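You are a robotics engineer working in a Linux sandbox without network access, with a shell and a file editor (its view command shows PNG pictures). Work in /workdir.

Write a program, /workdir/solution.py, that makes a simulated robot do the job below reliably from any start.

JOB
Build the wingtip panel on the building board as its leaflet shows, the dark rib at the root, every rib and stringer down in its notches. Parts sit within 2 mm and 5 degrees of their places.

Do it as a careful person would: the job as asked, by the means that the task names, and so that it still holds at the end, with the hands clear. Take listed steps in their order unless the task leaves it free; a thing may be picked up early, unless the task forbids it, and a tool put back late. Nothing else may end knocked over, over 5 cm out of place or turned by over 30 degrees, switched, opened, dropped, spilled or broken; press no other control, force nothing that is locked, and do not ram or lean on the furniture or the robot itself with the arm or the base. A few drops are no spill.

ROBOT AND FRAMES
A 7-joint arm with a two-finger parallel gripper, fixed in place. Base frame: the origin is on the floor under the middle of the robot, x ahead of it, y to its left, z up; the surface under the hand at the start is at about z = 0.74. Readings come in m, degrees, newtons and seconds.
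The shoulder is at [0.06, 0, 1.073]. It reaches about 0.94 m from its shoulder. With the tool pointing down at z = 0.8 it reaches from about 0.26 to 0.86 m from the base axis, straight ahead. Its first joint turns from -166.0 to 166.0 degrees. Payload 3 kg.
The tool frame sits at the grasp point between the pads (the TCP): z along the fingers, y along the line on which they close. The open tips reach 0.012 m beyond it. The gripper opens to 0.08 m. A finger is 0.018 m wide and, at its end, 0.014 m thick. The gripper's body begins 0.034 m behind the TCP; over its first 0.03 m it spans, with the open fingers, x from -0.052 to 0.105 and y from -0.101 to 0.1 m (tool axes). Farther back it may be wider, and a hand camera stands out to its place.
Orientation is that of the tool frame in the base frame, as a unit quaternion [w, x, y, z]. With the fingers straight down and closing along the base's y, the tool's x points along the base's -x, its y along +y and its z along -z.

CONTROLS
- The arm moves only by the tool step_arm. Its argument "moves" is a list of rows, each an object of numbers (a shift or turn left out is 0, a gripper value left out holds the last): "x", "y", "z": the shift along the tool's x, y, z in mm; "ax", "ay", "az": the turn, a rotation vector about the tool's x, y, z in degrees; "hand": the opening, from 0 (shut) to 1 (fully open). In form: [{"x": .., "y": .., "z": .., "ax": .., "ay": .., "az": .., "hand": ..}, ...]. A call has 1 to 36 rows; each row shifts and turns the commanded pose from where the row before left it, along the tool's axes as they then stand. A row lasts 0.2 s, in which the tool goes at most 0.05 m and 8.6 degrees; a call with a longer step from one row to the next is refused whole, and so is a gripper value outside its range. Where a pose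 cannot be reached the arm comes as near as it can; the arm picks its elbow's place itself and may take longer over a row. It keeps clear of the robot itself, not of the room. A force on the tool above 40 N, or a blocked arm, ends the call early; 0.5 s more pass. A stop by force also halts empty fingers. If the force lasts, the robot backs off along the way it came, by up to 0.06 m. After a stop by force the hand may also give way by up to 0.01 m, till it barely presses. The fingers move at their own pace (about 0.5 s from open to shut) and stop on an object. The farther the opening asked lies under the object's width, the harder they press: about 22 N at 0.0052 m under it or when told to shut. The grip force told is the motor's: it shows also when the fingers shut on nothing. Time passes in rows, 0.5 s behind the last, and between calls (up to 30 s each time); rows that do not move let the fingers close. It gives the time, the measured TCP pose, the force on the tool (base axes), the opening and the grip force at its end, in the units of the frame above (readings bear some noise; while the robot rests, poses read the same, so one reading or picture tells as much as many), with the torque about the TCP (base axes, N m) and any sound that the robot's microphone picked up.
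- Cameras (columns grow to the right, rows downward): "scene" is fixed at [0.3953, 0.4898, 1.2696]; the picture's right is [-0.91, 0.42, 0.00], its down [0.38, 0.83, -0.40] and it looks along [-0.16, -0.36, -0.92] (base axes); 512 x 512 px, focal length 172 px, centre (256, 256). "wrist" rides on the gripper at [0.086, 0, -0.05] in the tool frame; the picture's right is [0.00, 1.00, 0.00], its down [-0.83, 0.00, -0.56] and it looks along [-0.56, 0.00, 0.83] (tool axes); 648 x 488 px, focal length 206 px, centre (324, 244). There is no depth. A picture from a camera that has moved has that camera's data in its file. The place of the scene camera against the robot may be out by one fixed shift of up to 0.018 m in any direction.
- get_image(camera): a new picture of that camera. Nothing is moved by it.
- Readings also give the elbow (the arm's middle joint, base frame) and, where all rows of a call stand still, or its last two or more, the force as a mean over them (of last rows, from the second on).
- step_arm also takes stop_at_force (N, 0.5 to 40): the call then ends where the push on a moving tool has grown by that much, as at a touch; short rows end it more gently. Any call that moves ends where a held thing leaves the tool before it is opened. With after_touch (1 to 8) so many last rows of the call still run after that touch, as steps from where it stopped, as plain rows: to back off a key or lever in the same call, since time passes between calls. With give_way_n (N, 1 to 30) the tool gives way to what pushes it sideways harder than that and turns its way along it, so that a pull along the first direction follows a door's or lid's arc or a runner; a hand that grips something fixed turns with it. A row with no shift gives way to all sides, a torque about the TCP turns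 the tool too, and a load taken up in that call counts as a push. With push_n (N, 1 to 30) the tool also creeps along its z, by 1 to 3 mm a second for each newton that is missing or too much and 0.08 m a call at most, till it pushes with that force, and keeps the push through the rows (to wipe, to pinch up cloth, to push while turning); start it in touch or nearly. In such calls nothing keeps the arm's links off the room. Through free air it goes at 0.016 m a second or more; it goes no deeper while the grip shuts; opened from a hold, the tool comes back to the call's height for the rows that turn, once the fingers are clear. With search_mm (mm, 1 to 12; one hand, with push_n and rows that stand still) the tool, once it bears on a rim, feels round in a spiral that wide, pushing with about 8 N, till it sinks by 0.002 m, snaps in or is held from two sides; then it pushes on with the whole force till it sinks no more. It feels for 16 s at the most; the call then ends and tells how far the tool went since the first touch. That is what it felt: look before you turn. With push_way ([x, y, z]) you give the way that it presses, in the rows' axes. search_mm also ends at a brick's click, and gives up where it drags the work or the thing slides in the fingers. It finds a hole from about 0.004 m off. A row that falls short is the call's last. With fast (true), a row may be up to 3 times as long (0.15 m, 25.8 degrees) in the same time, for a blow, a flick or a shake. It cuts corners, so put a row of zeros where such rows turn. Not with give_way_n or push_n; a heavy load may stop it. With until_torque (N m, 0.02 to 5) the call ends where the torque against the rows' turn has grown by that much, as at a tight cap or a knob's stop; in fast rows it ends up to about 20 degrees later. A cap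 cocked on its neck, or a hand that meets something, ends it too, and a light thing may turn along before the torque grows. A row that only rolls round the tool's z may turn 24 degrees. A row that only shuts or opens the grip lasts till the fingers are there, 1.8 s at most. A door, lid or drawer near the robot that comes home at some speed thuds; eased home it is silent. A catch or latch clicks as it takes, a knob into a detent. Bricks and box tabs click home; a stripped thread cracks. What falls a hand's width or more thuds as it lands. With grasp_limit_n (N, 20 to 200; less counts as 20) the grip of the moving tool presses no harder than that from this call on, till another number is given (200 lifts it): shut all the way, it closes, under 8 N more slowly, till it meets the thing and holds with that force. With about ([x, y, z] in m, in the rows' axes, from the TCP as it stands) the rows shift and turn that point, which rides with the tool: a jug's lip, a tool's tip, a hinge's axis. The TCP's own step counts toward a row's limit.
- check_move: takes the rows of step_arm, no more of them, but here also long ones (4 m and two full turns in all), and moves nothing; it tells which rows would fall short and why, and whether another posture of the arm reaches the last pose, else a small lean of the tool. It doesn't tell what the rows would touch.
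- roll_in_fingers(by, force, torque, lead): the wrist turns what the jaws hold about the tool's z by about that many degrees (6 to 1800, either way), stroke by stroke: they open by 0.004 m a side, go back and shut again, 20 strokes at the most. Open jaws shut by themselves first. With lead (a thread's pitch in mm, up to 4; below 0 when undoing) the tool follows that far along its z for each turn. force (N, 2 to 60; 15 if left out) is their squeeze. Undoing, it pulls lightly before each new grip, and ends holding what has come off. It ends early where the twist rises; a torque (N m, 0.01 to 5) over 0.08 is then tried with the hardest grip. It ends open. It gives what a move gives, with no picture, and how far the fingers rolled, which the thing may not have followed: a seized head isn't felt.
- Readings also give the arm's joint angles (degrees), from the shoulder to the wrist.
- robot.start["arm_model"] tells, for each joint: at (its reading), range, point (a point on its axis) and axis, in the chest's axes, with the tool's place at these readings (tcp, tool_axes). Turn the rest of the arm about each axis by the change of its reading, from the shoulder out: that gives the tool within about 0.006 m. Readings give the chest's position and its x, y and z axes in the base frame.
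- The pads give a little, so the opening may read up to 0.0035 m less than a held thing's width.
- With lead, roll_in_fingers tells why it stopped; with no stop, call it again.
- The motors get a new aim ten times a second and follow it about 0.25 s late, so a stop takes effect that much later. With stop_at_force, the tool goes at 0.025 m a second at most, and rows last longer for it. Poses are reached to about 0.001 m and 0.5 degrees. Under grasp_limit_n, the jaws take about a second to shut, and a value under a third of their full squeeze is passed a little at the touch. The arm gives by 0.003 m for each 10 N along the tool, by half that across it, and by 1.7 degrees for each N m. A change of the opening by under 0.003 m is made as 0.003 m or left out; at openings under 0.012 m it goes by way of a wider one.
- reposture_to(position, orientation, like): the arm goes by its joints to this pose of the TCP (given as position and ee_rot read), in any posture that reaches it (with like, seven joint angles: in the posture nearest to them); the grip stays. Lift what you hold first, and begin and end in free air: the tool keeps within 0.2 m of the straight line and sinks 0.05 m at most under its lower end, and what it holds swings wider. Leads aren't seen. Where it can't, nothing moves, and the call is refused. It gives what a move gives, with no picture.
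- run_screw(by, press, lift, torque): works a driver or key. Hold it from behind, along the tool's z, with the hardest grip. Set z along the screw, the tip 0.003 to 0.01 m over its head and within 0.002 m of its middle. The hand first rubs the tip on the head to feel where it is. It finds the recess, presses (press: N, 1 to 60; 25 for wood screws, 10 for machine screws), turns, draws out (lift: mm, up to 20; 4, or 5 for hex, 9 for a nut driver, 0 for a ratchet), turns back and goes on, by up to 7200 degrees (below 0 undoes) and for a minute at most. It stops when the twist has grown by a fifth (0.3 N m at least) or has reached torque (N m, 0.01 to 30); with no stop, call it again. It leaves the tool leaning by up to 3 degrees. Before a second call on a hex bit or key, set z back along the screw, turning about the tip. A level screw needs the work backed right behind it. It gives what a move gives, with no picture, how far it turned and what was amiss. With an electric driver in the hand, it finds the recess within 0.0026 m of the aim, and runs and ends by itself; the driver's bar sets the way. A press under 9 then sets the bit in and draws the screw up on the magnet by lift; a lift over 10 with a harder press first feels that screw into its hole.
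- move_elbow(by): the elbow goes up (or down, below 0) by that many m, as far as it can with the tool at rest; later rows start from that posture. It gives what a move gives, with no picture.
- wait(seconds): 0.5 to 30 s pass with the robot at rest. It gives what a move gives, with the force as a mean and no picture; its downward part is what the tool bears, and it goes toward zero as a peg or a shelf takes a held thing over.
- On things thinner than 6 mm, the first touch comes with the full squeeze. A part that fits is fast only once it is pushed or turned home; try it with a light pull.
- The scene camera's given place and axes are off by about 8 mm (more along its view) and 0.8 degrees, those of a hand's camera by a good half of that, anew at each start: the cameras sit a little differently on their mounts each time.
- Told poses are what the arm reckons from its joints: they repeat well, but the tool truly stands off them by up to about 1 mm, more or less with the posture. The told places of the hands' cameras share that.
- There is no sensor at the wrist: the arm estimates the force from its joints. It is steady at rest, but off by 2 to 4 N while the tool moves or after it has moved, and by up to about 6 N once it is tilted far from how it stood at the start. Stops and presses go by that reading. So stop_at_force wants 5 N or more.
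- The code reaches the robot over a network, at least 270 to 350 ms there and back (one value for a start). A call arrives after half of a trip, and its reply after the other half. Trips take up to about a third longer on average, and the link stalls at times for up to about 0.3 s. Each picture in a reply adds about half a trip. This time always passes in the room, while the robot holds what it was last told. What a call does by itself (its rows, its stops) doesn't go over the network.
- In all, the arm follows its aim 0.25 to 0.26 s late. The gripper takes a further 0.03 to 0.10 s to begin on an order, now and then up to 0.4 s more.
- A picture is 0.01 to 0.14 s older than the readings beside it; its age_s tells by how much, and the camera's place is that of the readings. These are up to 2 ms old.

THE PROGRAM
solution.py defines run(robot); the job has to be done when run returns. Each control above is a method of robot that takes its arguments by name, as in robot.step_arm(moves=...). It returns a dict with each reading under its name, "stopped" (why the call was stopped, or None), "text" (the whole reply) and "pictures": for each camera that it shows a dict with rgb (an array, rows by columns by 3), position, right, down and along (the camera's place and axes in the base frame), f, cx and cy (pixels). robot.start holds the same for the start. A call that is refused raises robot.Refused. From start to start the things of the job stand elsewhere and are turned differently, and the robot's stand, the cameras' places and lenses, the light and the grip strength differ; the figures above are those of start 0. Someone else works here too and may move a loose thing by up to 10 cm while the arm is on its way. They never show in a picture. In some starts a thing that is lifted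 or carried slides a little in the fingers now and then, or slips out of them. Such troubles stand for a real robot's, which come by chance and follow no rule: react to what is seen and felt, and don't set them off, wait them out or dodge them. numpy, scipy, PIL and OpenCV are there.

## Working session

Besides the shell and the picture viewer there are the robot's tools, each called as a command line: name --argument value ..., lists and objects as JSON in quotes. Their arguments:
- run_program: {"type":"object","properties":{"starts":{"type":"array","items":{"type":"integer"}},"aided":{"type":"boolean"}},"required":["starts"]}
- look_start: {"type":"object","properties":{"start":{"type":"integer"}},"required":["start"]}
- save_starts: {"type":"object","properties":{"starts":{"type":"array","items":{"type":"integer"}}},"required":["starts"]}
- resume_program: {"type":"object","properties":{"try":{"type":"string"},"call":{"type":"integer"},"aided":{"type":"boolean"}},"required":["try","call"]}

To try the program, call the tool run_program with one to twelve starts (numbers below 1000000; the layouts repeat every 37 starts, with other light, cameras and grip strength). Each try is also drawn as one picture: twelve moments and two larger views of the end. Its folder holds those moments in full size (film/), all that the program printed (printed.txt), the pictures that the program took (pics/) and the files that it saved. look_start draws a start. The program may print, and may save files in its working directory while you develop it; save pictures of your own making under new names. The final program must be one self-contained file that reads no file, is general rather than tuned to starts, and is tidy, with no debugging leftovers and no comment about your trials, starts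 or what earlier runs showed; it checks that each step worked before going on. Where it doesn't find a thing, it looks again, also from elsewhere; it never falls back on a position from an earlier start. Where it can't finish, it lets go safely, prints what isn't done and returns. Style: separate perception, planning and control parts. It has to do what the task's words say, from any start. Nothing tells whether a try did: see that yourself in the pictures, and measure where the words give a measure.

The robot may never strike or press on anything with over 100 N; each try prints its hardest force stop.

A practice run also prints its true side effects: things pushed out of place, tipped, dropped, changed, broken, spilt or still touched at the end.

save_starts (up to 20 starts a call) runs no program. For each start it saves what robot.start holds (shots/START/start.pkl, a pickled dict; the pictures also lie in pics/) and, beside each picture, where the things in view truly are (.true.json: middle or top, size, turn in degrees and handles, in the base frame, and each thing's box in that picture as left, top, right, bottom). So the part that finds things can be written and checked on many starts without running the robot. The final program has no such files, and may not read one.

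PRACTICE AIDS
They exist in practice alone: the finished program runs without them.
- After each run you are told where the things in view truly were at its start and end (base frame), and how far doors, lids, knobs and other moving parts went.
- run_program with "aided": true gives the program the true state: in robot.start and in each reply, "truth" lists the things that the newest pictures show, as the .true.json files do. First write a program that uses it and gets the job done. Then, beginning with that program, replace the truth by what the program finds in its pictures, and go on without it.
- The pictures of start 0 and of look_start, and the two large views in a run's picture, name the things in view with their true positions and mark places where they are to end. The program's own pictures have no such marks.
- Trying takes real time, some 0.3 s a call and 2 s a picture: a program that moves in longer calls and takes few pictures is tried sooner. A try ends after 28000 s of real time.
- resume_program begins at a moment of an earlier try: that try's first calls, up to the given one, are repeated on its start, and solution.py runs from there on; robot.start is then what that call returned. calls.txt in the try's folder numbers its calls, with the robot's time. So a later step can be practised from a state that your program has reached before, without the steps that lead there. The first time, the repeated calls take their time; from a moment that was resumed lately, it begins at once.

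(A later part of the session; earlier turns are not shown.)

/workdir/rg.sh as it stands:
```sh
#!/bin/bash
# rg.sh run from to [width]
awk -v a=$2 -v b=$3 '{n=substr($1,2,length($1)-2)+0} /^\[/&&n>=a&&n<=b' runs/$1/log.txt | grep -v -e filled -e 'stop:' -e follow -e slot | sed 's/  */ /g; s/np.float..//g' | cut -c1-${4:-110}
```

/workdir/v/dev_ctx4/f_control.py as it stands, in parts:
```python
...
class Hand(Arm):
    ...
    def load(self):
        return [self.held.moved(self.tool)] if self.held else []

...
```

run_program --starts '[20,21,22,23,24,25,26,27,28,29,30,31]' --aided true

```text
start 20: the program ran to its end; ended at 179 s after 100 calls; force stops 0; side effects: wp rib0 is still touched; picture: runs/027_start20/film.png
truly, at the start (base frame, m): building board middle [0.352, 0.413, 0.752], turned -47.0 degrees; leading edge strip middle [0.552, 0.246, 0.763], turned 45.0 degrees; trailing edge strip middle [0.583, 0.214, 0.759], turned 45.0 degrees; slotted spar middle [0.697, 0.084, 0.751], turned -127.0 degrees; dark root rib middle [0.17, 0.669, 0.763], turned -27.0 degrees; wing rib middle [0.109, 0.7, 0.763], turned -27.0 degrees; wing rib middle [0.079, 0.715, 0.763], turned -27.0 degrees; wing rib middle [0.14, 0.684, 0.763], turned -27.0 degrees; wing rib middle [0.2, 0.653, 0.763], turned -27.0 degrees; wing rib middle [0.231, 0.638, 0.763], turned -27.0 degrees; square stringer middle [0.612, 0.186, 0.757], turned 45.0 degrees; square stringer middle [0.635, 0.162, 0.757], turned 45.0 degrees; rib holder middle [0.155, 0.676, 0.747], turned -27.0 degrees
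truly, at the end (base frame, m): building board middle [0.352, 0.413, 0.752], turned -47.0 degrees; leading edge strip middle [0.405, 0.464, 0.765], turned -47.0 degrees; trailing edge strip middle [0.59, 0.211, 0.759], turned 42.0 degrees; slotted spar middle [0.366, 0.427, 0.767], turned -47.0 degrees; dark root rib middle [0.17, 0.668, 0.787], turned -27.0 degrees; wing rib middle [0.109, 0.7, 0.763], turned -27.0 degrees; wing rib middle [0.079, 0.715, 0.763], turned -27.0 degrees; wing rib middle [0.14, 0.684, 0.763], turned -27.0 degrees; wing rib middle [0.2, 0.653, 0.763], turned -27.0 degrees; wing rib middle [0.231, 0.638, 0.763], turned -27.0 degrees; square stringer middle [0.612, 0.186, 0.757], turned 45.0 degrees; square stringer middle [0.635, 0.162, 0.757], turned 45.0 degrees; rib holder middle [0.155, 0.676, 0.747], turned -27.0 degrees; leaflet middle [0.535, 0.631, 0.873], turned -46.0 degrees
the trailing edge has slipped out of the fingers
CRASH  zip(seats, ((7, 10), (-4.5, 18), (0, 17))))
                          ~~~~~^^^^^^^^^^^^^^^^^^^^^^
  File "solution.py", line 50, in apply
    return np.asarray(points, float) @ T[:3, :3].T + T[:3, 3]
                                       ~^^^^^^^^
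TypeError: 'NoneType' object is not subscriptable

start 21: the program ran to its end; ended at 372 s after 220 calls; force stops 0; side effects: wp stringer1 is still touched; picture: runs/027_start21/film.png
truly, at the start (base frame, m): building board middle [0.354, 0.482, 0.752], turned -44.0 degrees; leading edge strip middle [0.483, 0.271, 0.763], turned 51.0 degrees; trailing edge strip middle [0.518, 0.243, 0.759], turned 51.0 degrees; slotted spar middle [0.602, 0.175, 0.765], turned 51.0 degrees; dark root rib middle [0.109, 0.709, 0.763], turned -70.0 degrees; wing rib middle [0.086, 0.772, 0.763], turned -70.0 degrees; wing rib middle [0.074, 0.804, 0.763], turned -70.0 degrees; wing rib middle [0.098, 0.741, 0.763], turned -70.0 degrees; wing rib middle [0.121, 0.677, 0.763], turned -70.0 degrees; wing rib middle [0.132, 0.645, 0.763], turned -70.0 degrees; square stringer middle [0.549, 0.218, 0.757], turned 51.0 degrees; square stringer middle [0.575, 0.197, 0.757], turned 51.0 degrees; rib holder middle [0.103, 0.725, 0.747], turned -70.0 degrees
truly, at the end (base frame, m): building board middle [0.354, 0.482, 0.752], turned -44.0 degrees; leading edge strip middle [0.405, 0.536, 0.765], turned -44.0 degrees; trailing edge strip middle [0.303, 0.428, 0.761], turned -44.0 degrees; slotted spar middle [0.367, 0.497, 0.767], turned 136.0 degrees; dark root rib middle [0.253, 0.579, 0.771], turned -43.0 degrees; wing rib middle [0.084, 0.777, 0.763], turned -70.0 degrees; wing rib middle [0.293, 0.541, 0.771], turned -43.0 degrees; wing rib middle [0.096, 0.745, 0.763], turned -70.0 degrees; wing rib middle [0.203, 0.64, 0.742], turned -64.0 degrees; wing rib middle [0.455, 0.386, 0.771], turned -43.0 degrees; square stringer middle [0.549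, 0.218, 0.757], turned 51.0 degrees; square stringer middle [0.574, 0.197, 0.782], turned 51.0 degrees; strip rest middle [0.541, 0.224, 0.751], turned 51.0 degrees
CRASH n seats if s.kind.shape is RIB])
                        ~~~~~^^^^^^^^^^^^^^^^^^^^^^^^^^^^^^^^^^^^
  File "solution.py", line 50, in apply
    return np.asarray(points, float) @ T[:3, :3].T + T[:3, 3]
                                       ~^^^^^^^^
TypeError: 'NoneType' object is not subscriptable

start 22: the program ran to its end; ended at 231 s after 124 calls; force stops 0; side effects: wp rib0 is still touched; picture: runs/027_start22/film.png
truly, at the start (base frame, m): building board middle [0.699, 0.09, 0.752], turned -93.0 degrees; leading edge strip middle [0.722, -0.159, 0.763], turned 0.0 degrees; trailing edge strip middle [0.722, -0.204, 0.759], turned 0.0 degrees; slotted spar middle [0.725, -0.362, 0.751], turned 179.0 degrees; dark root rib middle [0.691, 0.39, 0.763], turned -82.0 degrees; wing rib middle [0.681, 0.458, 0.763], turned -82.0 degrees; wing rib middle [0.676, 0.491, 0.763], turned -82.0 degrees; wing rib middle [0.686, 0.424, 0.763], turned -82.0 degrees; wing rib middle [0.696, 0.357, 0.763], turned -82.0 degrees; wing rib middle [0.701, 0.323, 0.763], turned -82.0 degrees; square stringer middle [0.722, -0.244, 0.757], turned 0.0 degrees; square stringer middle [0.723, -0.277, 0.757], turned 0.0 degrees; rib holder middle [0.689, 0.407, 0.747], turned -82.0 degrees
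truly, at the end (base frame, m): building board middle [0.699, 0.09, 0.752], turned -93.0 degrees; leading edge strip middle [0.773, 0.087, 0.765], turned -93.0 degrees; trailing edge strip middle [0.625, 0.093, 0.761], turned -93.0 degrees; slotted spar middle [0.719, 0.089, 0.767], turned -93.0 degrees; dark root rib middle [0.691, 0.391, 0.787], turned -82.0 degrees; wing rib middle [0.681, 0.458, 0.763], turned -82.0 degrees; wing rib middle [0.676, 0.491, 0.763], turned -82.0 degrees; wing rib middle [0.686, 0.424, 0.763], turned -82.0 degrees; wing rib middle [0.696, 0.357, 0.763], turned -82.0 degrees; wing rib middle [0.701, 0.323, 0.763], turned -82.0 degrees; square stringer middle [0.722, -0.244, 0.757], turned 0.0 degrees; square stringer middle [0.723, -0.277, 0.757], turned 0.0 degrees; rib holder middle [0.689, 0.407, 0.747], turned -82.0 degrees; leaflet middle [0.961, 0.113, 0.873], turned -89.0 degrees
the trailing edge has slipped out of the fingers
CRASH  zip(seats, ((7, 10), (-4.5, 18), (0, 17))))
                          ~~~~~^^^^^^^^^^^^^^^^^^^^^^
  File "solution.py", line 50, in apply
    return np.asarray(points, float) @ T[:3, :3].T + T[:3, 3]
                                       ~^^^^^^^^
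TypeError: 'NoneType' object is not subscriptable

start 23: the program ran to its end; ended at 368 s after 213 calls; force stops 0; side effects: wp stringer0 is still touched; picture: runs/027_start23/film.png
truly, at the start (base frame, m): building board middle [0.405, 0.428, 0.752], turned -46.0 degrees; leading edge strip middle [0.534, 0.244, 0.763], turned 45.0 degrees; trailing edge strip middle [0.566, 0.212, 0.759], turned 45.0 degrees; slotted spar middle [0.73, 0.123, 0.751], turned 58.0 degrees; dark root rib middle [0.187, 0.652, 0.763], turned -24.0 degrees; wing rib middle [0.125, 0.68, 0.763], turned -24.0 degrees; wing rib middle [0.094, 0.694, 0.763], turned -24.0 degrees; wing rib middle [0.156, 0.666, 0.763], turned -24.0 degrees; wing rib middle [0.218, 0.638, 0.763], turned -24.0 degrees; wing rib middle [0.249, 0.624, 0.763], turned -24.0 degrees; square stringer middle [0.594, 0.184, 0.757], turned 45.0 degrees; square stringer middle [0.617, 0.161, 0.757], turned 45.0 degrees; strip rest middle [0.587, 0.191, 0.751], turned 45.0 degrees
truly, at the end (base frame, m): building board middle [0.405, 0.428, 0.752], turned -46.0 degrees; leading edge strip middle [0.458, 0.479, 0.765], turned -46.0 degrees; trailing edge strip middle [0.353, 0.376, 0.761], turned -46.0 degrees; slotted spar middle [0.42, 0.442, 0.767], turned 134.0 degrees; dark root rib middle [0.308, 0.528, 0.771], turned -46.0 degrees; wing rib middle [0.465, 0.368, 0.771], turned -46.0 degrees; wing rib middle [0.265, 0.559, 0.75], turned -45.0 degrees; wing rib middle [0.426, 0.408, 0.771], turned -46.0 degrees; wing rib middle [0.502, 0.326, 0.781], turned -46.0 degrees; wing rib middle [0.283, 0.587, 0.752], turned -43.0 degrees; square stringer middle [0.594, 0.184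, 0.783], turned 45.0 degrees; square stringer middle [0.617, 0.161, 0.757], turned 45.0 degrees; strip rest middle [0.587, 0.191, 0.751], turned 45.0 degrees
CRASH n seats if s.kind.shape is RIB])
                        ~~~~~^^^^^^^^^^^^^^^^^^^^^^^^^^^^^^^^^^^^
  File "solution.py", line 50, in apply
    return np.asarray(points, float) @ T[:3, :3].T + T[:3, 3]
                                       ~^^^^^^^^
TypeError: 'NoneType' object is not subscriptable

start 24: the program ran to its end; ended at 414 s after 218 calls; force stops 0; side effects: wp stringer0 is still touched; picture: runs/027_start24/film.png
truly, at the start (base frame, m): building board middle [0.319, 0.52, 0.752], turned -44.0 degrees; leading edge strip middle [0.539, 0.35, 0.763], turned 62.0 degrees; trailing edge strip middle [0.579, 0.328, 0.759], turned 62.0 degrees; slotted spar middle [0.674, 0.277, 0.765], turned 62.0 degrees; dark root rib middle [0.13, 0.771, 0.763], turned -28.0 degrees; wing rib middle [0.07, 0.802, 0.763], turned -28.0 degrees; wing rib middle [0.04, 0.818, 0.763], turned -28.0 degrees; wing rib middle [0.1, 0.787, 0.763], turned -28.0 degrees; wing rib middle [0.161, 0.755, 0.763], turned -28.0 degrees; wing rib middle [0.191, 0.739, 0.763], turned -28.0 degrees; square stringer middle [0.614, 0.309, 0.757], turned 62.0 degrees; square stringer middle [0.643, 0.294, 0.757], turned 62.0 degrees
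truly, at the end (base frame, m): building board middle [0.319, 0.52, 0.752], turned -44.0 degrees; leading edge strip middle [0.371, 0.573, 0.765], turned -44.0 degrees; trailing edge strip middle [0.267, 0.467, 0.761], turned -44.0 degrees; slotted spar middle [0.333, 0.534, 0.767], turned 136.0 degrees; dark root rib middle [0.22, 0.618, 0.771], turned -44.0 degrees; wing rib middle [0.379, 0.461, 0.771], turned -44.0 degrees; wing rib middle [0.143, 0.747, 0.768], turned -32.0 degrees; wing rib middle [0.31, 0.652, 0.768], turned -134.0 degrees; wing rib middle [0.3, 0.54, 0.771], turned -44.0 degrees; wing rib middle [0.259, 0.579, 0.771], turned -44.0 degrees; square stringer middle [0.614, 0.309, 0.783], turned 61.0 degrees; square stringer middle [0.643, 0.294, 0.757], turned 62.0 degrees; strip rest middle [0.605, 0.314, 0.751], turned 62.0 degrees
CRASH n seats if s.kind.shape is RIB])
                        ~~~~~^^^^^^^^^^^^^^^^^^^^^^^^^^^^^^^^^^^^
  File "solution.py", line 50, in apply
    return np.asarray(points, float) @ T[:3, :3].T + T[:3, 3]
                                       ~^^^^^^^^
TypeError: 'NoneType' object is not subscriptable

start 25: the program ran to its end; ended at 241 s after 158 calls; force stops 0; side effects: wp rib5 is still touched; picture: runs/027_start25/film.png
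truly, at the start (base frame, m): building board middle [0.788, 0.083, 0.752], turned -85.0 degrees; leading edge strip middle [0.753, -0.148, 0.763], turned 1.0 degrees; trailing edge strip middle [0.754, -0.193, 0.759], turned 1.0 degrees; slotted spar middle [0.755, -0.301, 0.765], turned 1.0 degrees; dark root rib middle [0.711, 0.416, 0.763], turned -77.0 degrees; wing rib middle [0.696, 0.482, 0.763], turned -77.0 degrees; wing rib middle [0.689, 0.515, 0.763], turned -77.0 degrees; wing rib middle [0.703, 0.449, 0.763], turned -77.0 degrees; wing rib middle [0.718, 0.383, 0.763], turned -77.0 degrees; wing rib middle [0.726, 0.349, 0.763], turned -77.0 degrees; square stringer middle [0.754, -0.233, 0.757], turned 1.0 degrees; square stringer middle [0.755, -0.266, 0.757], turned 1.0 degrees
truly, at the end (base frame, m): building board middle [0.788, 0.083, 0.752], turned -85.0 degrees; leading edge strip middle [0.862, 0.089, 0.765], turned -85.0 degrees; trailing edge strip middle [0.714, 0.078, 0.761], turned -85.0 degrees; slotted spar middle [0.809, 0.085, 0.767], turned 95.0 degrees; dark root rib middle [0.711, 0.417, 0.763], turned -78.0 degrees; wing rib middle [0.697, 0.484, 0.763], turned -78.0 degrees; wing rib middle [0.691, 0.517, 0.763], turned -79.0 degrees; wing rib middle [0.704, 0.45, 0.763], turned -78.0 degrees; wing rib middle [0.718, 0.384, 0.763], turned -78.0 degrees; wing rib middle [0.797, 0.067, 0.815], turned -85.0 degrees; square stringer middle [0.754, -0.233, 0.757], turned 1.0 degrees; square stringer middle [0.755, -0.266, 0.757], turned 1.0 degrees; leaflet middle [1.023, 0.048, 0.873], turned -90.0 degrees; strip rest middle [0.754, -0.223, 0.751], turned 1.0 degrees; rib holder middle [0.708, 0.434, 0.747], turned -79.0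 degrees
the arm does not reach the rib this way
the arm does not reach the rib this way
the arm does not reach the rib this way
CRASH 616, in g
    else: r=f(**k)
            ~^^^^^
           ~~~~~~~~~~~~^^
Refused: row 1 steps farther than a row can; nothing moved

start 26: the program ran to its end; ended at 374 s after 219 calls; force stops 0; side effects: wp stringer1 is still touched; picture: runs/027_start26/film.png
truly, at the start (base frame, m): building board middle [0.489, 0.524, 0.752], turned -36.0 degrees; leading edge strip middle [0.629, 0.309, 0.763], turned 48.0 degrees; trailing edge strip middle [0.662, 0.279, 0.759], turned 48.0 degrees; slotted spar middle [0.835, 0.2, 0.751], turned 51.0 degrees; dark root rib middle [0.267, 0.727, 0.763], turned -48.0 degrees; wing rib middle [0.221, 0.777, 0.763], turned -48.0 degrees; wing rib middle [0.198, 0.802, 0.763], turned -48.0 degrees; wing rib middle [0.244, 0.752, 0.763], turned -48.0 degrees; wing rib middle [0.29, 0.702, 0.763], turned -48.0 degrees; wing rib middle [0.313, 0.677, 0.763], turned -48.0 degrees; square stringer middle [0.692, 0.252, 0.757], turned 48.0 degrees; square stringer middle [0.717, 0.23, 0.757], turned 48.0 degrees; strip rest middle [0.685, 0.259, 0.751], turned 48.0 degrees
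truly, at the end (base frame, m): building board middle [0.489, 0.524, 0.752], turned -36.0 degrees; leading edge strip middle [0.533, 0.584, 0.765], turned -36.0 degrees; trailing edge strip middle [0.445, 0.464, 0.761], turned -36.0 degrees; slotted spar middle [0.501, 0.54, 0.767], turned 144.0 degrees; dark root rib middle [0.312, 0.68, 0.763], turned -48.0 degrees; wing rib middle [0.417, 0.548, 0.775], turned 54.0 degrees; wing rib middle [0.467, 0.541, 0.771], turned -36.0 degrees; wing rib middle [0.512, 0.507, 0.782], turned -38.0 degrees; wing rib middle [0.524, 0.539, 0.792], turned -40.0 degrees; wing rib middle [0.316, 0.674, 0.763], turned -48.0 degrees; square stringer middle [0.692, 0.252, 0.757], turned 48.0 degrees; square stringer middle [0.717, 0.23, 0.783], turned 48.0 degrees; strip rest middle [0.685, 0.259, 0.751], turned 48.0 degrees
CRASH n seats if s.kind.shape is RIB])
                        ~~~~~^^^^^^^^^^^^^^^^^^^^^^^^^^^^^^^^^^^^
  File "solution.py", line 50, in apply
    return np.asarray(points, float) @ T[:3, :3].T + T[:3, 3]
                                       ~^^^^^^^^
TypeError: 'NoneType' object is not subscriptable

start 27: the program ran to its end; ended at 415 s after 226 calls; force stops 0; side effects: wp stringer1 is still touched; picture: runs/027_start27/film.png
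truly, at the start (base frame, m): building board middle [0.31, 0.494, 0.752], turned -53.0 degrees; leading edge strip middle [0.461, 0.294, 0.763], turned 46.0 degrees; trailing edge strip middle [0.494, 0.263, 0.759], turned 46.0 degrees; slotted spar middle [0.619, 0.137, 0.751], turned 44.0 degrees; dark root rib middle [0.076, 0.757, 0.763], turned -15.0 degrees; wing rib middle [0.01, 0.774, 0.763], turned -15.0 degrees; wing rib middle [-0.023, 0.782, 0.763], turned -15.0 degrees; wing rib middle [0.043, 0.765, 0.763], turned -15.0 degrees; wing rib middle [0.109, 0.748, 0.763], turned -15.0 degrees; wing rib middle [0.142, 0.739, 0.763], turned -15.0 degrees; square stringer middle [0.523, 0.235, 0.757], turned 46.0 degrees; square stringer middle [0.546, 0.212, 0.757], turned 46.0 degrees; strip rest middle [0.515, 0.242, 0.751], turned 46.0 degrees
truly, at the end (base frame, m): building board middle [0.31, 0.494, 0.752], turned -53.0 degrees; leading edge strip middle [0.368, 0.539, 0.765], turned -53.0 degrees; trailing edge strip middle [0.25, 0.449, 0.761], turned -53.0 degrees; slotted spar middle [0.325, 0.506, 0.767], turned 127.0 degrees; dark root rib middle [0.158, 0.688, 0.746], turned -17.0 degrees; wing rib middle [0.395, 0.383, 0.771], turned -53.0 degrees; wing rib middle [0.173, 0.668, 0.746], turned 161.0 degrees; wing rib middle [0.047, 0.767, 0.763], turned -17.0 degrees; wing rib middle [0.116, 0.747, 0.763], turned -17.0 degrees; wing rib middle [0.196, 0.678, 0.747], turned -19.0 degrees; square stringer middle [0.523, 0.235, 0.757], turned 46.0 degrees; square stringer middle [0.545, 0.213, 0.783], turned 46.0 degrees; strip rest middle [0.515, 0.242, 0.751], turned 46.0 degrees
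CRASH n seats if s.kind.shape is RIB])
                        ~~~~~^^^^^^^^^^^^^^^^^^^^^^^^^^^^^^^^^^^^
  File "solution.py", line 50, in apply
    return np.asarray(points, float) @ T[:3, :3].T + T[:3, 3]
                                       ~^^^^^^^^
TypeError: 'NoneType' object is not subscriptable

start 28: the program ran to its end; ended at 472 s after 250 calls; force stops 0; side effects: wp stringer1 is still touched; picture: runs/027_start28/film.png
truly, at the start (base frame, m): building board middle [0.399, 0.565, 0.752], turned -49.0 degrees; leading edge strip middle [0.534, 0.385, 0.763], turned 45.0 degrees; trailing edge strip middle [0.566, 0.354, 0.759], turned 45.0 degrees; slotted spar middle [0.69, 0.236, 0.751], turned -147.0 degrees; dark root rib middle [0.129, 0.771, 0.763], turned -28.0 degrees; wing rib middle [0.069, 0.802, 0.763], turned -28.0 degrees; wing rib middle [0.039, 0.818, 0.763], turned -28.0 degrees; wing rib middle [0.099, 0.787, 0.763], turned -28.0 degrees; wing rib middle [0.159, 0.755, 0.763], turned -28.0 degrees; wing rib middle [0.189, 0.739, 0.763], turned -28.0 degrees; square stringer middle [0.594, 0.325, 0.757], turned 45.0 degrees; square stringer middle [0.617, 0.302, 0.757], turned 45.0 degrees
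truly, at the end (base frame, m): building board middle [0.399, 0.565, 0.752], turned -49.0 degrees; leading edge strip middle [0.455, 0.613, 0.765], turned -49.0 degrees; trailing edge strip middle [0.343, 0.517, 0.761], turned -49.0 degrees; slotted spar middle [0.414, 0.578, 0.767], turned -49.0 degrees; dark root rib middle [0.308, 0.671, 0.771], turned -49.0 degrees; wing rib middle [0.418, 0.544, 0.771], turned -49.0 degrees; wing rib middle [0.381, 0.586, 0.771], turned -49.0 degrees; wing rib middle [0.474, 0.499, 0.78], turned 41.0 degrees; wing rib middle [0.449, 0.508, 0.781], turned -52.0 degrees; wing rib middle [0.337, 0.635, 0.778], turned -139.0 degrees; square stringer middle [0.594, 0.325, 0.757], turned 45.0 degrees; square stringer middle [0.617, 0.303, 0.782], turned 45.0 degrees; strip rest middle [0.587, 0.332, 0.751], turned 45.0 degrees
the spar is no longer where it was seen
the spar is no longer where it was seen
CRASH n seats if s.kind.shape is RIB])
                        ~~~~~^^^^^^^^^^^^^^^^^^^^^^^^^^^^^^^^^^^^
  File "solution.py", line 50, in apply
    return np.asarray(points, float) @ T[:3, :3].T + T[:3, 3]
                                       ~^^^^^^^^
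TypeError: 'NoneType' object is not subscriptable

start 29: the program ran to its end; ended at 393 s after 212 calls; force stops 0; side effects: wp stringer1 is still touched; picture: runs/027_start29/film.png
truly, at the start (base frame, m): building board middle [0.381, 0.494, 0.752], turned -47.0 degrees; leading edge strip middle [0.545, 0.328, 0.763], turned 45.0 degrees; trailing edge strip middle [0.577, 0.297, 0.759], turned 45.0 degrees; slotted spar middle [0.692, 0.184, 0.751], turned 53.0 degrees; dark root rib middle [0.128, 0.715, 0.763], turned -68.0 degrees; wing rib middle [0.102, 0.778, 0.763], turned -68.0 degrees; wing rib middle [0.089, 0.81, 0.763], turned -68.0 degrees; wing rib middle [0.115, 0.747, 0.763], turned -68.0 degrees; wing rib middle [0.141, 0.684, 0.763], turned -68.0 degrees; wing rib middle [0.154, 0.652, 0.763], turned -68.0 degrees; square stringer middle [0.605, 0.269, 0.757], turned 45.0 degrees; square stringer middle [0.629, 0.246, 0.757], turned 45.0 degrees; strip rest middle [0.598, 0.276, 0.751], turned 45.0 degrees
truly, at the end (base frame, m): building board middle [0.381, 0.494, 0.752], turned -47.0 degrees; leading edge strip middle [0.435, 0.545, 0.765], turned -47.0 degrees; trailing edge strip middle [0.327, 0.442, 0.761], turned -47.0 degrees; slotted spar middle [0.395, 0.508, 0.767], turned 134.0 degrees; dark root rib middle [0.285, 0.596, 0.771], turned -46.0 degrees; wing rib middle [0.258, 0.686, 0.745], turned 126.0 degrees; wing rib middle [0.466, 0.404, 0.778], turned -136.0 degrees; wing rib middle [0.24, 0.643, 0.742], turned -62.0 degrees; wing rib middle [0.138, 0.686, 0.763], turned -68.0 degrees; wing rib middle [0.152, 0.655, 0.763], turned -68.0 degrees; square stringer middle [0.605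, 0.269, 0.757], turned 45.0 degrees; square stringer middle [0.629, 0.245, 0.783], turned 45.0 degrees; strip rest middle [0.598, 0.276, 0.751], turned 45.0 degrees
CRASH n seats if s.kind.shape is RIB])
                        ~~~~~^^^^^^^^^^^^^^^^^^^^^^^^^^^^^^^^^^^^
  File "solution.py", line 50, in apply
    return np.asarray(points, float) @ T[:3, :3].T + T[:3, 3]
                                       ~^^^^^^^^
TypeError: 'NoneType' object is not subscriptable

start 30: the program ran to its end; ended at 447 s after 254 calls; force stops 0; side effects: wp stringer0 is still touched; picture: runs/027_start30/film.png
truly, at the start (base frame, m): building board middle [0.469, -0.275, 0.752], turned -133.0 degrees; leading edge strip middle [0.252, -0.456, 0.763], turned -21.0 degrees; trailing edge strip middle [0.235, -0.498, 0.759], turned -21.0 degrees; slotted spar middle [0.196, -0.599, 0.765], turned -21.0 degrees; dark root rib middle [0.724, -0.056, 0.763], turned -108.0 degrees; wing rib middle [0.745, 0.009, 0.763], turned -108.0 degrees; wing rib middle [0.756, 0.041, 0.763], turned -108.0 degrees; wing rib middle [0.735, -0.024, 0.763], turned -108.0 degrees; wing rib middle [0.713, -0.088, 0.763], turned -108.0 degrees; wing rib middle [0.703, -0.121, 0.763], turned -108.0 degrees; square stringer middle [0.221, -0.535, 0.757], turned -21.0 degrees; square stringer middle [0.209, -0.566, 0.757], turned -21.0 degrees; rib holder middle [0.729, -0.04, 0.747], turned -108.0 degrees
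truly, at the end (base frame, m): building board middle [0.469, -0.275, 0.752], turned -133.0 degrees; leading edge strip middle [0.523, -0.325, 0.765], turned -133.0 degrees; trailing edge strip middle [0.415, -0.224, 0.761], turned -133.0 degrees; slotted spar middle [0.483, -0.288, 0.767], turned 47.0 degrees; dark root rib middle [0.565, -0.173, 0.771], turned -133.0 degrees; wing rib middle [0.451, -0.296, 0.771], turned -133.0 degrees; wing rib middle [0.489, -0.255, 0.771], turned -133.0 degrees; wing rib middle [0.413, -0.337, 0.771], turned -133.0 degrees; wing rib middle [0.671, -0.157, 0.742], turned 67.0 degrees; wing rib middle [0.524, -0.217, 0.779], turned -120.0 degrees; square stringer middle [0.221, -0.535, 0.782], turned -21.0 degrees; square stringer middle [0.209, -0.566, 0.757], turned -21.0 degrees; strip rest middle [0.225, -0.526, 0.751], turned -21.0 degrees
CRASH n seats if s.kind.shape is RIB])
                        ~~~~~^^^^^^^^^^^^^^^^^^^^^^^^^^^^^^^^^^^^
  File "solution.py", line 50, in apply
    return np.asarray(points, float) @ T[:3, :3].T + T[:3, 3]
                                       ~^^^^^^^^
TypeError: 'NoneType' object is not subscriptable

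start 31: the program ran to its end; ended at 223 s after 121 calls; force stops 0; side effects: wp rib0 is still touched; picture: runs/027_start31/film.png
truly, at the start (base frame, m): building board middle [0.474, 0.429, 0.752], turned -47.0 degrees; leading edge strip middle [0.702, 0.315, 0.763], turned 50.0 degrees; trailing edge strip middle [0.736, 0.286, 0.759], turned 50.0 degrees; slotted spar middle [0.838, 0.154, 0.751], turned -146.0 degrees; dark root rib middle [0.203, 0.573, 0.763], turned -50.0 degrees; wing rib middle [0.159, 0.624, 0.763], turned -50.0 degrees; wing rib middle [0.137, 0.65, 0.763], turned -50.0 degrees; wing rib middle [0.181, 0.599, 0.763], turned -50.0 degrees; wing rib middle [0.225, 0.547, 0.763], turned -50.0 degrees; wing rib middle [0.247, 0.521, 0.763], turned -50.0 degrees; square stringer middle [0.767, 0.26, 0.757], turned 50.0 degrees; square stringer middle [0.792, 0.239, 0.757], turned 50.0 degrees
truly, at the end (base frame, m): building board middle [0.474, 0.428, 0.752], turned -47.0 degrees; leading edge strip middle [0.527, 0.479, 0.765], turned -47.0 degrees; trailing edge strip middle [0.419, 0.377, 0.761], turned -47.0 degrees; slotted spar middle [0.488, 0.442, 0.767], turned -47.0 degrees; dark root rib middle [0.202, 0.572, 0.787], turned -50.0 degrees; wing rib middle [0.159, 0.624, 0.763], turned -50.0 degrees; wing rib middle [0.137, 0.65, 0.763], turned -50.0 degrees; wing rib middle [0.181, 0.599, 0.763], turned -50.0 degrees; wing rib middle [0.225, 0.547, 0.763], turned -50.0 degrees; wing rib middle [0.247, 0.521, 0.763], turned -50.0 degrees; square stringer middle [0.767, 0.26, 0.757], turned 50.0 degrees; square stringer middle [0.792, 0.239, 0.757], turned 50.0 degrees; rib holder middle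 [0.192, 0.586, 0.747], turned -50.0 degrees; leaflet middle [0.596, 0.633, 0.873], turned -44.0 degrees
the trailing edge has slipped out of the fingers
CRASH  zip(seats, ((7, 10), (-4.5, 18), (0, 17))))
                          ~~~~~^^^^^^^^^^^^^^^^^^^^^^
  File "solution.py", line 50, in apply
    return np.asarray(points, float) @ T[:3, :3].T + T[:3, 3]
                                       ~^^^^^^^^
TypeError: 'NoneType' object is not subscriptable
```

```bash
cd /workdir && for s in 20 22 31; do ./rg.sh 027_start$s 10 45 150 | sed -n '/grip/,/scan/p' | head -14; grep "stop:" runs/027_start$s/log.txt | grep left; echo; done; ./rg.sh 022_start1 10 45 150 | sed -n '/grip/,/SETB/p' | head -20;  grep "stop:" runs/022_start1/log.txt | grep left; grep -A40 "dark rib at x -140, y 0 mm$" runs/027_start25/log.txt | cut -c1-330 | head -60
```

```text
[17] grip 0.66 [28. 0. 12. 0. -0. -0.] [0. 0. 0. 0. 0. 0.]
[19] near [ 0.21 -0.54 0.05 -0.16 0.05 0.01] 0.97 0.96 246.10
[21] down False [-0.13 -0.34 -0.34 -0.09 -0.08 -0.24] [ 1.5 -0.2 -1.6]
[22] shut 21.20 [ 1.4 -0.2 -1.4]
[23] SETBACK the trailing edge has slipped out of the fingers
[23] SLIP at [602.8 233.7 791.7] [302.75 61.06 35.79]
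[27] scan [602.8 233.7 754. ]
[27] grip 0.49 [ 0. 0. 13.5 0. -0. 0. ] [0. 0. 0. 0. 0. 0.]
[29] near [ 0.47 -0.44 -0.31 -0.11 0.05 0. ] 0.97 0.95 249.32
[31] down False [-0.15 0.31 0.58 -0.02 -0.11 -0. ] [ 1. -0.8 -1.1]
[32] shut 15.00 [ 1. -0.6 -0.6]
[34] hold [-0.2 0.26 0.07 -0.14 -0.01 -0.02] 0.94 0.82 15.00
[36] hold [ 0.05 -0.09 -0.02 0.09 -0.01 -0.03] 0.88 0.89 15.00
[36] align 0 [ 0.22 -0.01 13.27 0.28 0.01 0.31] 0.23 0.87
[23]    stop: stopped in row 4: the held thing left the tool; the commanded pose is now the measured one

[17] grip 0.62 [ 0. 0. 12. 0. -0. 0.] [0. 0. 0. 0. 0. 0.]
[19] near [-0.35 0.24 -0.45 -0.24 0.08 0.01] 0.96 0.88 238.95
[21] down False [ 0. 0.11 -0.51 0.28 -0.02 -0.09] [-1. 0.7 0.1]
[22] shut 20.80 [0. 1.3 1.5]
[24] hold [ 0.5 -0.07 -0.09 0.14 -0.2 -0.03] 0.96 0.90 20.80
[26] hold [-0. -0.03 -0.13 0.2 -0.15 0.02] 0.91 0.77 20.80
[26] align 0 [ 0.33 -0.12 13.34 0.1 -0.23 -0. ] 0.33 0.13
[28] hold [ 0.04 -0.01 -0. -0.08 0.03 -0.02] 0.93 0.81 20.80
[28] align 1 [-0.49 0.08 0.14 0.04 -0.22 -0.01] 0.49 0.11
[30] hold [ 0.02 0. -0.01 0.01 0.01 -0. ] 0.92 0.74 20.80
[30] align 2 [-0.4 0.07 0.01 0.05 -0.22 -0.02] 0.40 0.12
[31] SETBACK the trailing edge has slipped out of the fingers
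[31] SLIP at [625.4 93.5 781.5] [ -0.25 -74.53 25.35]
[35] scan [625.4 93.5 754. ]
[31]    stop: stopped in row 3: the held thing left the tool; the commanded pose is now the measured one

[17] grip 0.22 [ 0. 0. 12. 0. -0. -0.] [0. 0. 0. 0. 0. 0.]
[19] near [-0.33 -0.26 -0.32 -0.14 0.01 0.01] 0.97 0.93 242.22
[21] down False [ 0.25 0.36 0.61 -0.27 -0.09 -0.14] [-1.5 0. 1.1]
[22] shut 21.10 [-1.4 0.5 1.1]
[24] hold [ 0.15 -0.19 0.02 0.27 -0.02 0.02] 0.97 0.93 21.10
[26] hold [-0.06 0.05 -0.18 0.24 -0.14 -0. ] 0.92 0.79 21.10
[26] align 0 [ 0.3 0.08 12.87 -0.18 -0.05 0.05] 0.30 0.23
[28] hold [-0.02 0.02 0.04 -0.02 -0.01 0.01] 0.94 0.83 21.10
[28] align 1 [-0.81 0.04 0.75 -0.2 -0.09 0.06] 0.81 0.21
[30] hold [ 0.01 -0. 0.01 -0.01 -0.01 0.01] 0.94 0.83 21.10
[30] align 2 [-0.62 0.17 0.25 -0.16 -0.08 0.05] 0.62 0.30
[32] hold [ 0.08 0. -0.04 0.02 0.05 0. ] 0.94 0.83 21.10
[32] align 3 [-0.14 0.41 -0.11 -0.12 -0.03 0.06] 0.14 0.57
[34] hold [ 0.01 -0.01 -0.01 0.01 0.02 0. ] 0.93 0.88 21.10

[17] grip 0.15 [ 0. 0. 12. 0. -0. -0.] [0. 0. 0. 0. 0. 0.]
[19] near [-1.51 0.29 -0.22 -0.23 0.18 0.02] 0.91 0.49 242.45
[21] down False [-0.28 -0.93 -0. 0.08 -0.26 0.3 ] [ 1.6 -0.6 1.2]
[22] shut 21.00 [1.7 0. 1.5]
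[24] slid? 0.83 0.16 0.97 0.90 [ 1.4 -0.11 -0.14]
[24] hold [ 1.4 -0.1 -0.11 0.1 -0.14 0.05] 0.97 0.90 21.00
[26] hold [ 0.13 -0.03 -0.31 0.08 -0.26 0. ] 0.90 0.75 21.00
[26] align 0 [ 1.17 1.01 13.02 0.1 -0.03 -0.07] 1.17 1.19
[27] SETBACK the trailing edge has slipped out of the fingers
[27]    stop: stopped in row 3: the held thing left the tool; the commanded pose is now the measured one
[109] ===== dark rib at x -140, y 0 mm
[110] ASTRAY [-408.81   -5.21  306.08   -9.37    9.91  -87.7 ] [  4.8  86.7  27.2   5.1 -27.2  89.1 -87.6] clock: 180.1
position: [0.8489, 0.0857, 0.8756]
ee_rot: [0.003, 0.735, -0.678, -0.001]
contact_force: [0.6, -0.3, 0.7]
ft_torque: [0.02, -0.25, 0.08]
grip_width: 0.0802
gripper_force: 0.0
joint angles: [4.8, 86.7, 27.2, 5.1, -27.2, 89.1, -87.6]
elbow: [0.3751, 0.0651, 1.018]
out of reach, approached
[111] ASTRAY [-408.89   -5.52  306.     -9.44    9.93  -87.2 ] [  4.7  86.6  28.4   5.3 -28.5  89.1 -87. ] clock: 181.3
position: [0.849, 0.0854, 0.8757]
ee_rot: [0.003, 0.732, -0.681, -0.002]
contact_force: [0.6, -1.1, 0.8]
ft_torque: [0.04, -0.22, 0.06]
grip_width: 0.0802
gripper_force: 0.2
joint angles: [4.7, 86.6, 28.4, 5.3, -28.5, 89.1, -87.0]
elbow: [0.3751, 0.065, 1.0191]
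out of reach, approached 
[112] ASTRAY [-408.87   -5.52  306.1    -9.44    9.93  -87.2 ] [  4.7  86.6  28.4   5.3 -28.5  89.1 -87. ] clock: 182.3
position: [0.849, 0.0854, 0.8756]
ee_rot: [0.003, 0.732, -0.681, -0.002]
contact_force: [0.4, -1.1, 0.7]
ft_torque: [0.05, -0.26, 0.07]
grip_width: 0.0802
gripper_force: 0.0
joint angles: [4.7, 86.6, 28.4, 5.3, -28.5, 89.1, -87.0]
elbow: [0.3751, 0.065, 1.0191]
out of reach, approached 
[114] ASTRAY [  27.71 -312.24   55.67   -0.77    0.53  -57.34] [  5.8  86.3  43.7   5.8 -43.5  90.3 -78.9] clock: 184.0
position: [0.8439, 0.1137, 0.8813]
ee_rot: [-0.006, -0.7, 0.714, 0.005]
contact_force: [-1.5, -1.0, 0.1]
ft_torque: [0.04, -0.37, 0.03]
grip_width: 0.0802
gripper_force: 0.1
joint angles: [5.8, 86.3, 43.7, 5.8, -43.5, 90.3, -78.9]
elbow: [0.3719, 0.089, 1.0342]
out of reach, approached 
```

```bash
cd /workdir && ./rg.sh 027_start25 0 112 150 | grep -v -e hold -e found -e align | head -50; sed -n '/^\[110\]/,/^\[111\]/p' runs/027_start25/log.txt | tail -4 | cut -c1-400; ./rg.sh 027_start25 113 160 150 | grep -v -e hold -e found | head -40; python3 - <<'E'
import pickle
s=pickle.load(open('/workdir/shots/25/start.pkl','rb'))
print(s['arm_model']['range'],s['arm_model']['at']); print(s['arm_model']['point'],s['arm_model']['axis'])
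E
```

```text
[3] board? 0.53
[11] calibration [ 1.89 1.43 -3.45 -0.14 -0.27 -0.04] 0.28 [789.52 83.84 755.97] -86.08
[11] leaflet 0.88 [ 52.12 136.53 -15.32 -0.24 0.18 -4.48]
[11] ===== trailing edge at x 0, y -75 mm
[17] scan [ 756.35 -158.04 754. ]
[17] grip 0.20 [ 0. -0. 12. 0. -0. 0.] [0. 0. 0. 0. 0. 0.]
[19] near [-0.72 0.17 -0.49 -0.05 0.09 -0.04] 0.93 0.69 240.68
[21] down False [ 0.56 -0.41 -0.03 0.14 -0.23 -0.07] [-0.6 -0.2 -0.3]
[22] shut 20.90 [-0.3 -0.8 -0.6]
[30] slid? 0.86 0.70 0.86 0.70 [ 0.01 -0.05 0.02]
[33] DOWN True 10.48 7.64 [-2.9 0.4 0. ] [-0.08 -0.49 0.04]
[35] DOWN True 8.28 4.64 [-2.3 0. 1.3] [-0.22 -0.35 0.11]
[37] DOWN False 4.68 2.24 [-0.9 -0.1 1.3] [-0.17 -0.27 0.11]
[38] slid? 0.87 0.57 0.87 0.54 [ 0.04 -0.31 0.49]
[38] sits (0, 0) [ 0.44 -0.18 1.94 0.3 0.14 -0.01]
[45] INSPECT trailing edge at x 0, y -75 mm [-0.31 -0.06 0.51 0.42 -0.03 0.06] 0.88 0.85
[45] ===== leading edge at x 0, y 73 mm
[45] grip 1.74 [ 0. 0. 13.5 0. -0. -0. ] [0. 0. 0. 6. 0. 0.]
[47] near [-0.23 0.44 -0.92 0.05 0.05 -0.01] 0.93 0.77 247.07
[49] down False [-0.33 0.59 0.17 -0.13 -0.1 -0.05] [-0.4 0.6 0.4]
[50] shut 14.80 [-0.8 0. -0.3]
[54] slid? 0.84 0.80 0.84 0.80 [ 0.08 -0.16 0. ]
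[66] slid? 0.85 0.72 0.85 0.72 [-0.02 0.06 -0.11]
[75] DOWN False 11.13 2.30 [3.3 1.1 1.6] [-0.12 -0.19 -0.01]
[76] sits (0, 0) [ 0.04 0.85 1.95 0.33 -0.07 0.02]
[82] ASTRAY [ 0.03 -54.06 0.35 -0.16 -0.01 0.19] [ 9.2 74.5 -9.4 27.4 9.3 78.4 90.3] clock: 140.0
[83] ASTRAY [ -0.07 -54.07 0.45 -0.08 0.08 0.03] [ 9.2 74.5 -9.4 27.4 9.3 78.4 90.2] clock: 141.3
[84] ASTRAY [ -0.07 -54.07 0.45 -0.08 0.08 0.03] [ 9.2 74.5 -9.4 27.4 9.3 78.4 90.2] clock: 142.4
[85] INSPECT trailing edge at x 0, y -75 mm [-0.5 0.07 0.59 0.41 -0.11 0.15] 0.85 0.80
[85] INSPECT leading edge at x 0, y 73 mm [-0.22 0.19 0.67 0.73 -0.06 -0.03] 0.91 0.91
[85] ===== spar at x 0, y 19 mm
[85] grip 0.03 [ 0. 0. 20. 0. -0. -0.] [ 0. 0. 0. 0. 0. 180.]
[87] near [ 1.07 -0.23 -0.16 0.56 0.07 0.11] 0.91 0.66 267.62
[89] down False [ 0.44 0.28 -0.06 0.05 0.01 -0.01] [-2.4 -1. -0.3]
[90] shut 5.30 [-2.7 -1.2 -0.3]
[92] slid? 0.80 0.49 0.85 0.81 [ 0.84 -0.65 -0.18]
[99] DOWN False 12.86 0.86 [-1.5 -1.2 1.2] [ 0.15 -0.33 0.18]
[100] sits (0, 0) [-0.08 -0.36 0.5 -0.13 -0.5 0.1 ]
[106] ASTRAY [ 0.99 -95.1 0.27 -0.25 0.07 0.07] [ 4.9 86.3 21.4 5.8 -21.5 88.5 -87.7] clock: 176.2
[107] ASTRAY [ 0.6 -95.24 0.07 -0.25 0.07 -0.09] [ 4.9 86.2 21.4 5.9 -21.5 88.5 -87.7] clock: 177.3
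[108] ASTRAY [ 0.72 -95.43 0.07 -0.33 0.15 0.07] [ 4.5 86.2 27.2 6.3 -27.3 88.5 -87.4] clock: 178.3
[109] INSPECT trailing edge at x 0, y -75 mm [-0.28 0.05 0.58 0.42 -0.3 0.26] 0.93 0.79
[109] INSPECT leading edge at x 0, y 73 mm [-0.23 0.18 0.91 0.83 0.02 0.01] 0.93 0.89
[109] INSPECT spar at x 0, y 19 mm [-0.47 0.25 0.23 0.2 0.18 -0.09] 0.91 0.77
[109] ===== dark rib at x -140, y 0 mm
[110] ASTRAY [-408.81 -5.21 306.08 -9.37 9.91 -87.7 ] [ 4.8 86.7 27.2 5.1 -27.2 89.1 -87.6] clock: 180.1
[111] ASTRAY [-408.89 -5.52 306. -9.44 9.93 -87.2 ] [ 4.7 86.6 28.4 5.3 -28.5 89.1 -87. ] clock: 181.3
[112] ASTRAY [-408.87 -5.52 306.1 -9.44 9.93 -87.2 ] [ 4.7 86.6 28.4 5.3 -28.5 89.1 -87. ] clock: 182.3
joint angles: [4.8, 86.7, 27.2, 5.1, -27.2, 89.1, -87.6]
elbow: [0.3751, 0.0651, 1.018]
out of reach, approached
[111] ASTRAY [-408.89   -5.52  306.     -9.44    9.93  -87.2 ] [  4.7  86.6  28.4   5.3 -28.5  89.1 -87. ] clock: 181.3
[114] ASTRAY [ 27.71 -312.24 55.67 -0.77 0.53 -57.34] [ 5.8 86.3 43.7 5.8 -43.5 90.3 -78.9] clock: 184.0
[115] ASTRAY [ 24.13 -301.42 53.47 -0.9 0.98 -55.24] [ 6.2 86.2 49.8 6.4 -49.7 91. -75.8] clock: 185.1
[116] ASTRAY [ 21.34 -293.04 51.87 -1.01 0.95 -53.21] [ 6.7 86.3 54.5 6.2 -54.4 91.5 -73.1] clock: 186.2
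[117] rack? [712.32 400.16 748. ] (array([711.31, 434.08, 740.2 ]), -168.25554052582126, (0.8543828989798696))
[118] ASTRAY [ 77.92 275.83 3.27 -1.17 -1.15 92.41] [ 9.4 87.2 73.4 6.2 -73.2 92.5 -83.9] clock: 188.3
[119] ASTRAY [ 76.46 265.63 2.67 -1.54 -1.18 88.98] [ 10.4 87.2 73.1 5.8 -73. 92.8 -86.7] clock: 189.5
[120] ASTRAY [ 75.68 255.66 3.07 -1.65 -1.18 85.8 ] [ 11.1 87.6 79.2 5.8 -79.2 93.2 -89. ] clock: 190.6
[122] ASTRAY [168.78 153.1 1.77 -1.91 -0.77 46.58] [ 14.3 87.8 85.2 6. -85.3 93.7 -95. ] clock: 192.4
[123] ASTRAY [162.35 145.11 1.87 -1.77 -0.67 44.26] [ 15.5 87.8 84.9 5.3 -85. 93.6 -96.7] clock: 193.4
[124] ASTRAY [155.27 136.07 1.87 -2.38 -0.8 42.25] [ 15.5 87.6 84.6 6.8 -84.8 94.1 -97.3] clock: 194.4
[125] rack [709.51 433.82 740.26] -168.07 0.76 [('r', 0.58, 12), ('r', 0.55, 12), ('r', 0.63, 12), ('d', 0.66, 11), ('r', 0.67, 11), ('r', 0.8, 11)]
[125] grip 0.06 [ 3. 0. 23.5 0. -0. 180. ] [0. 0. 0. 0. 0. 0.]
[126] ASTRAY [ 50.29 146.24 -60.49 -1.7 -1.33 61.31] [ 17.7 88.7 87.9 6.2 -88.1 93.1 -106.7] clock: 196.8
[127] ASTRAY [ 46.31 129.06 -53.42 -1.56 -1.3 54.69] [ 19.5 89.3 87.3 5.4 -87.7 92.5 -112.3] clock: 198.1
[128] ASTRAY [ 42.88 112.7 -46.35 -2.11 -1.57 47.66] [ 20.1 89.7 86.6 6.5 -87.3 92.3 -117.6] clock: 199.4
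[128] SETBACK the arm does not reach the dark rib this way
[128] ===== rib at x -84, y 0 mm
[128] grip 0.01 [ 3. 0. 23.5 0. -0. 180. ] [0. 0. 0. 0. 0. 0.]
[129] ASTRAY [ 41.62 39.73 -43.73 -1.87 -1.78 44.49] [ 20.2 89.9 86.5 6.9 -87. 92.1 -120.5] clock: 200.6
[130] ASTRAY [ 40.17 36.97 -40.73 -1.99 -1.67 41.41] [ 20.9 90.2 86.2 6. -86.8 91.8 -123.6] clock: 201.6
[131] ASTRAY [ 38.95 33.53 -37.43 -1.59 -1.97 37.74] [ 21.1 90.4 86.1 6. -86.4 91.7 -127.1] clock: 202.7
[131] SETBACK the arm does not reach the rib this way
[131] ===== rib at x -28, y 0 mm
[131] grip 0.03 [ 3. 0. 23.5 -0. -0. -0. ] [0. 0. 0. 0. 0. 0.]
[132] ASTRAY [ -37.84 -29.1 -33.34 -2.67 1.64 -127.86] [ 21.3 90.9 89.1 5.9 -88.8 91.5 -112.7] clock: 204.1
[133] ASTRAY [ -37.05 -26.58 -30.95 -2.49 2.01 -117.69] [ 21.3 91.1 88.3 6.3 -88.2 91.4 -102.1] clock: 205.3
[134] ASTRAY [ -35.45 -23.99 -28.05 -2.67 1.8 -107.58] [ 21.9 91.3 87.7 5.5 -87.1 91.1 -92.2] clock: 206.6
[134] SETBACK the arm does not reach the rib this way
[134] ===== rib at x 28, y 0 mm
[134] grip 1.03 [ 3. 0. 23.5 -0. -0. -0. ] [0. 0. 0. 0. 0. 0.]
[135] ASTRAY [ -35.42 -21.73 -25.95 -2.93 2.13 -100.26] [ 21.1 91.4 87.3 7. -86.5 91.2 -84.2] clock: 207.8
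[136] ASTRAY [-34.37 -19.46 -24.66 -2.61 1.99 -93.62] [ 21.9 91.7 90.6 5.9 -89.7 91.1 -77.8] clock: 209.1
[137] ASTRAY [-34.62 -17.77 -22.26 -2.74 2.33 -87.01] [ 20.8 91.9 90.1 7.9 -89.1 91.2 -70.3] clock: 210.4
[137] SETBACK the arm does not reach the rib this way
[137] ===== rib at x 84, y 0 mm
[137] grip 1.18 [ 3. 0. 23.5 0. -0. 180. ] [0. 0. 0. 0. 0. 0.]
[138] ASTRAY [ 33.53 15.7 -20.76 -2.5 -2.24 86.02] [ 21.6 91.9 89.3 7.1 -88.9 91.1 -77.3] clock: 211.6
[139] ASTRAY [ 32.35 14.01 -19.56 -2.59 -2.09 79.27] [ 22.1 92. 88.7 6.6 -88.6 91. -84. ] clock: 212.9
[140] ASTRAY [ 31.83 13.08 -17.07 -2.4 -2.42 72.79] [ 21.9 92.1 88.3 6.9 -88.1 90.9 -90.3] clock: 214.2
[140] SETBACK the arm does not reach the rib this way
[[-164.0, 164.0], [-99.0, 99.0], [-164.0, 164.0], [6.0, 174.0], [-164.0, 164.0], [-33.0, 179.0], [-209.0, 119.0]] [-8.74, -29.42, -26.09, 149.9, -14.8, 57.81, -23.88]
[[0.06, 0.0, 0.0], [0.06, 0.0, 0.0], [-0.0934, 0.0236, 0.2753], [-0.0351, -0.0221, 0.3117], [0.2925, -0.1899, 0.1748], [0.2925, -0.1899, 0.1748], [0.3731, -0.2255, 0.0678]] [[0.0, 0.0, 1.0], [0.1519, 0.9884, 0.0], [-0.4854, 0.0746, 0.8711], [0.5151, 0.8295, 0.216], [0.7743, -0.3422, -0.5324], [0.4041, 0.9147, -0.0003], [0.0004, -0.0005, -1.0]]
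```

```bash
cd /workdir && sed -n 104,112p runs/027_start25/calls.txt; cat > solution.py <<'E'
import numpy as np
def run(robot):
    s=robot.start; print(s['joint angles'],s['position'],s['ee_rot'])
    p=np.array(s['position'])+(-0.12,0,0.10); j=list(s['joint angles'])
    like=[j[0],35,0,90,0,60,j[6]]
    try:
        r=robot.reposture_to(position=[float(x) for x in p],orientation=s['ee_rot'],like=like); print(r['text'])
    except robot.Refused as e: print('refused',e)
    r=robot.step_arm(moves=[dict(z=-10)]); print(r['text'])
E
```

```text
104 174.2 s step_arm
105 174.5 s get_image
106 176.2 s step_arm
107 177.3 s step_arm
108 178.3 s step_arm
109 178.6 s get_image
110 180.1 s step_arm
111 181.3 s step_arm
112 182.3 s step_arm
```

resume_program --try "027_start25" --call 112

```text
start 25: the program ran to its end; ended at 187 s after 2 calls; force stops 0; side effects: none; picture: runs/028_start25/film.png
truly, at the start (base frame, m): building board middle [0.788, 0.083, 0.752], turned -85.0 degrees; leading edge strip middle [0.753, -0.148, 0.763], turned 1.0 degrees; trailing edge strip middle [0.754, -0.193, 0.759], turned 1.0 degrees; slotted spar middle [0.755, -0.301, 0.765], turned 1.0 degrees; dark root rib middle [0.711, 0.416, 0.763], turned -77.0 degrees; wing rib middle [0.696, 0.482, 0.763], turned -77.0 degrees; wing rib middle [0.689, 0.515, 0.763], turned -77.0 degrees; wing rib middle [0.703, 0.449, 0.763], turned -77.0 degrees; wing rib middle [0.718, 0.383, 0.763], turned -77.0 degrees; wing rib middle [0.726, 0.349, 0.763], turned -77.0 degrees; square stringer middle [0.754, -0.233, 0.757], turned 1.0 degrees; square stringer middle [0.755, -0.266, 0.757], turned 1.0 degrees
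truly, at the end (base frame, m): building board middle [0.788, 0.083, 0.752], turned -85.0 degrees; leading edge strip middle [0.862, 0.089, 0.765], turned -85.0 degrees; trailing edge strip middle [0.714, 0.078, 0.761], turned -85.0 degrees; slotted spar middle [0.809, 0.085, 0.767], turned 95.0 degrees; dark root rib middle [0.711, 0.416, 0.763], turned -77.0 degrees; wing rib middle [0.696, 0.482, 0.763], turned -77.0 degrees; wing rib middle [0.689, 0.515, 0.763], turned -77.0 degrees; wing rib middle [0.703, 0.449, 0.763], turned -77.0 degrees; wing rib middle [0.718, 0.383, 0.763], turned -77.0 degrees; wing rib middle [0.726, 0.349, 0.763], turned -77.0 degrees; square stringer middle [0.754, -0.233, 0.757], turned 1.0 degrees; square stringer middle [0.755, -0.266, 0.757], turned 1.0 degrees; leaflet middle [1.023, 0.048, 0.873], turned -90.0 degrees; strip rest middle [0.754, -0.223, 0.751], turned 1.0 degrees; rib holder middle [0.707, 0.432, 0.747], turned -77.0 degrees
[4.7, 86.6, 28.4, 5.3, -28.5, 89.1, -87.0] [0.8488, 0.0857, 0.8756] [0.003, 0.733, -0.681, -0.002]
clock: 185.8
position: [0.7282, 0.0854, 0.9762]
ee_rot: [0.001, 0.734, -0.679, -0.003]
contact_force: [-0.8, -0.7, 1.1]
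ft_torque: [0.09, -0.34, -0.05]
grip_width: 0.0802
gripper_force: 0.1
joint angles: [0.4, 27.3, 8.0, 94.9, -4.2, 58.4, -84.7]
elbow: [0.2772, 0.013, 1.3161]
chest position: [0.0, 0.0001, 1.073]
chest axes: [[1.0, -0.0001, 0.0], [0.0001, 1.0, 0.0], [0.0, 0.0, 1.0]]
clock: 186.9
position: [0.7283, 0.0859, 0.9853]
ee_rot: [0.002, 0.734, -0.679, -0.003]
contact_force: [-1.5, -0.2, -2.1]
ft_torque: [-0.17, -0.4, 0.11]
grip_width: 0.0802
gripper_force: 0.1
joint angles: [0.4, 26.8, 8.1, 94.3, -4.1, 59.7, -84.7]
elbow: [0.2747, 0.0132, 1.318]
joints allow a turn about the tool's z of: [230.0, -130.0]
chest position: [0.0, 0.0001, 1.073]
chest axes: [[1.0, 0.0, 0.0], [0.0, 1.0, 0.0], [0.0, 0.0, 1.0]]
```

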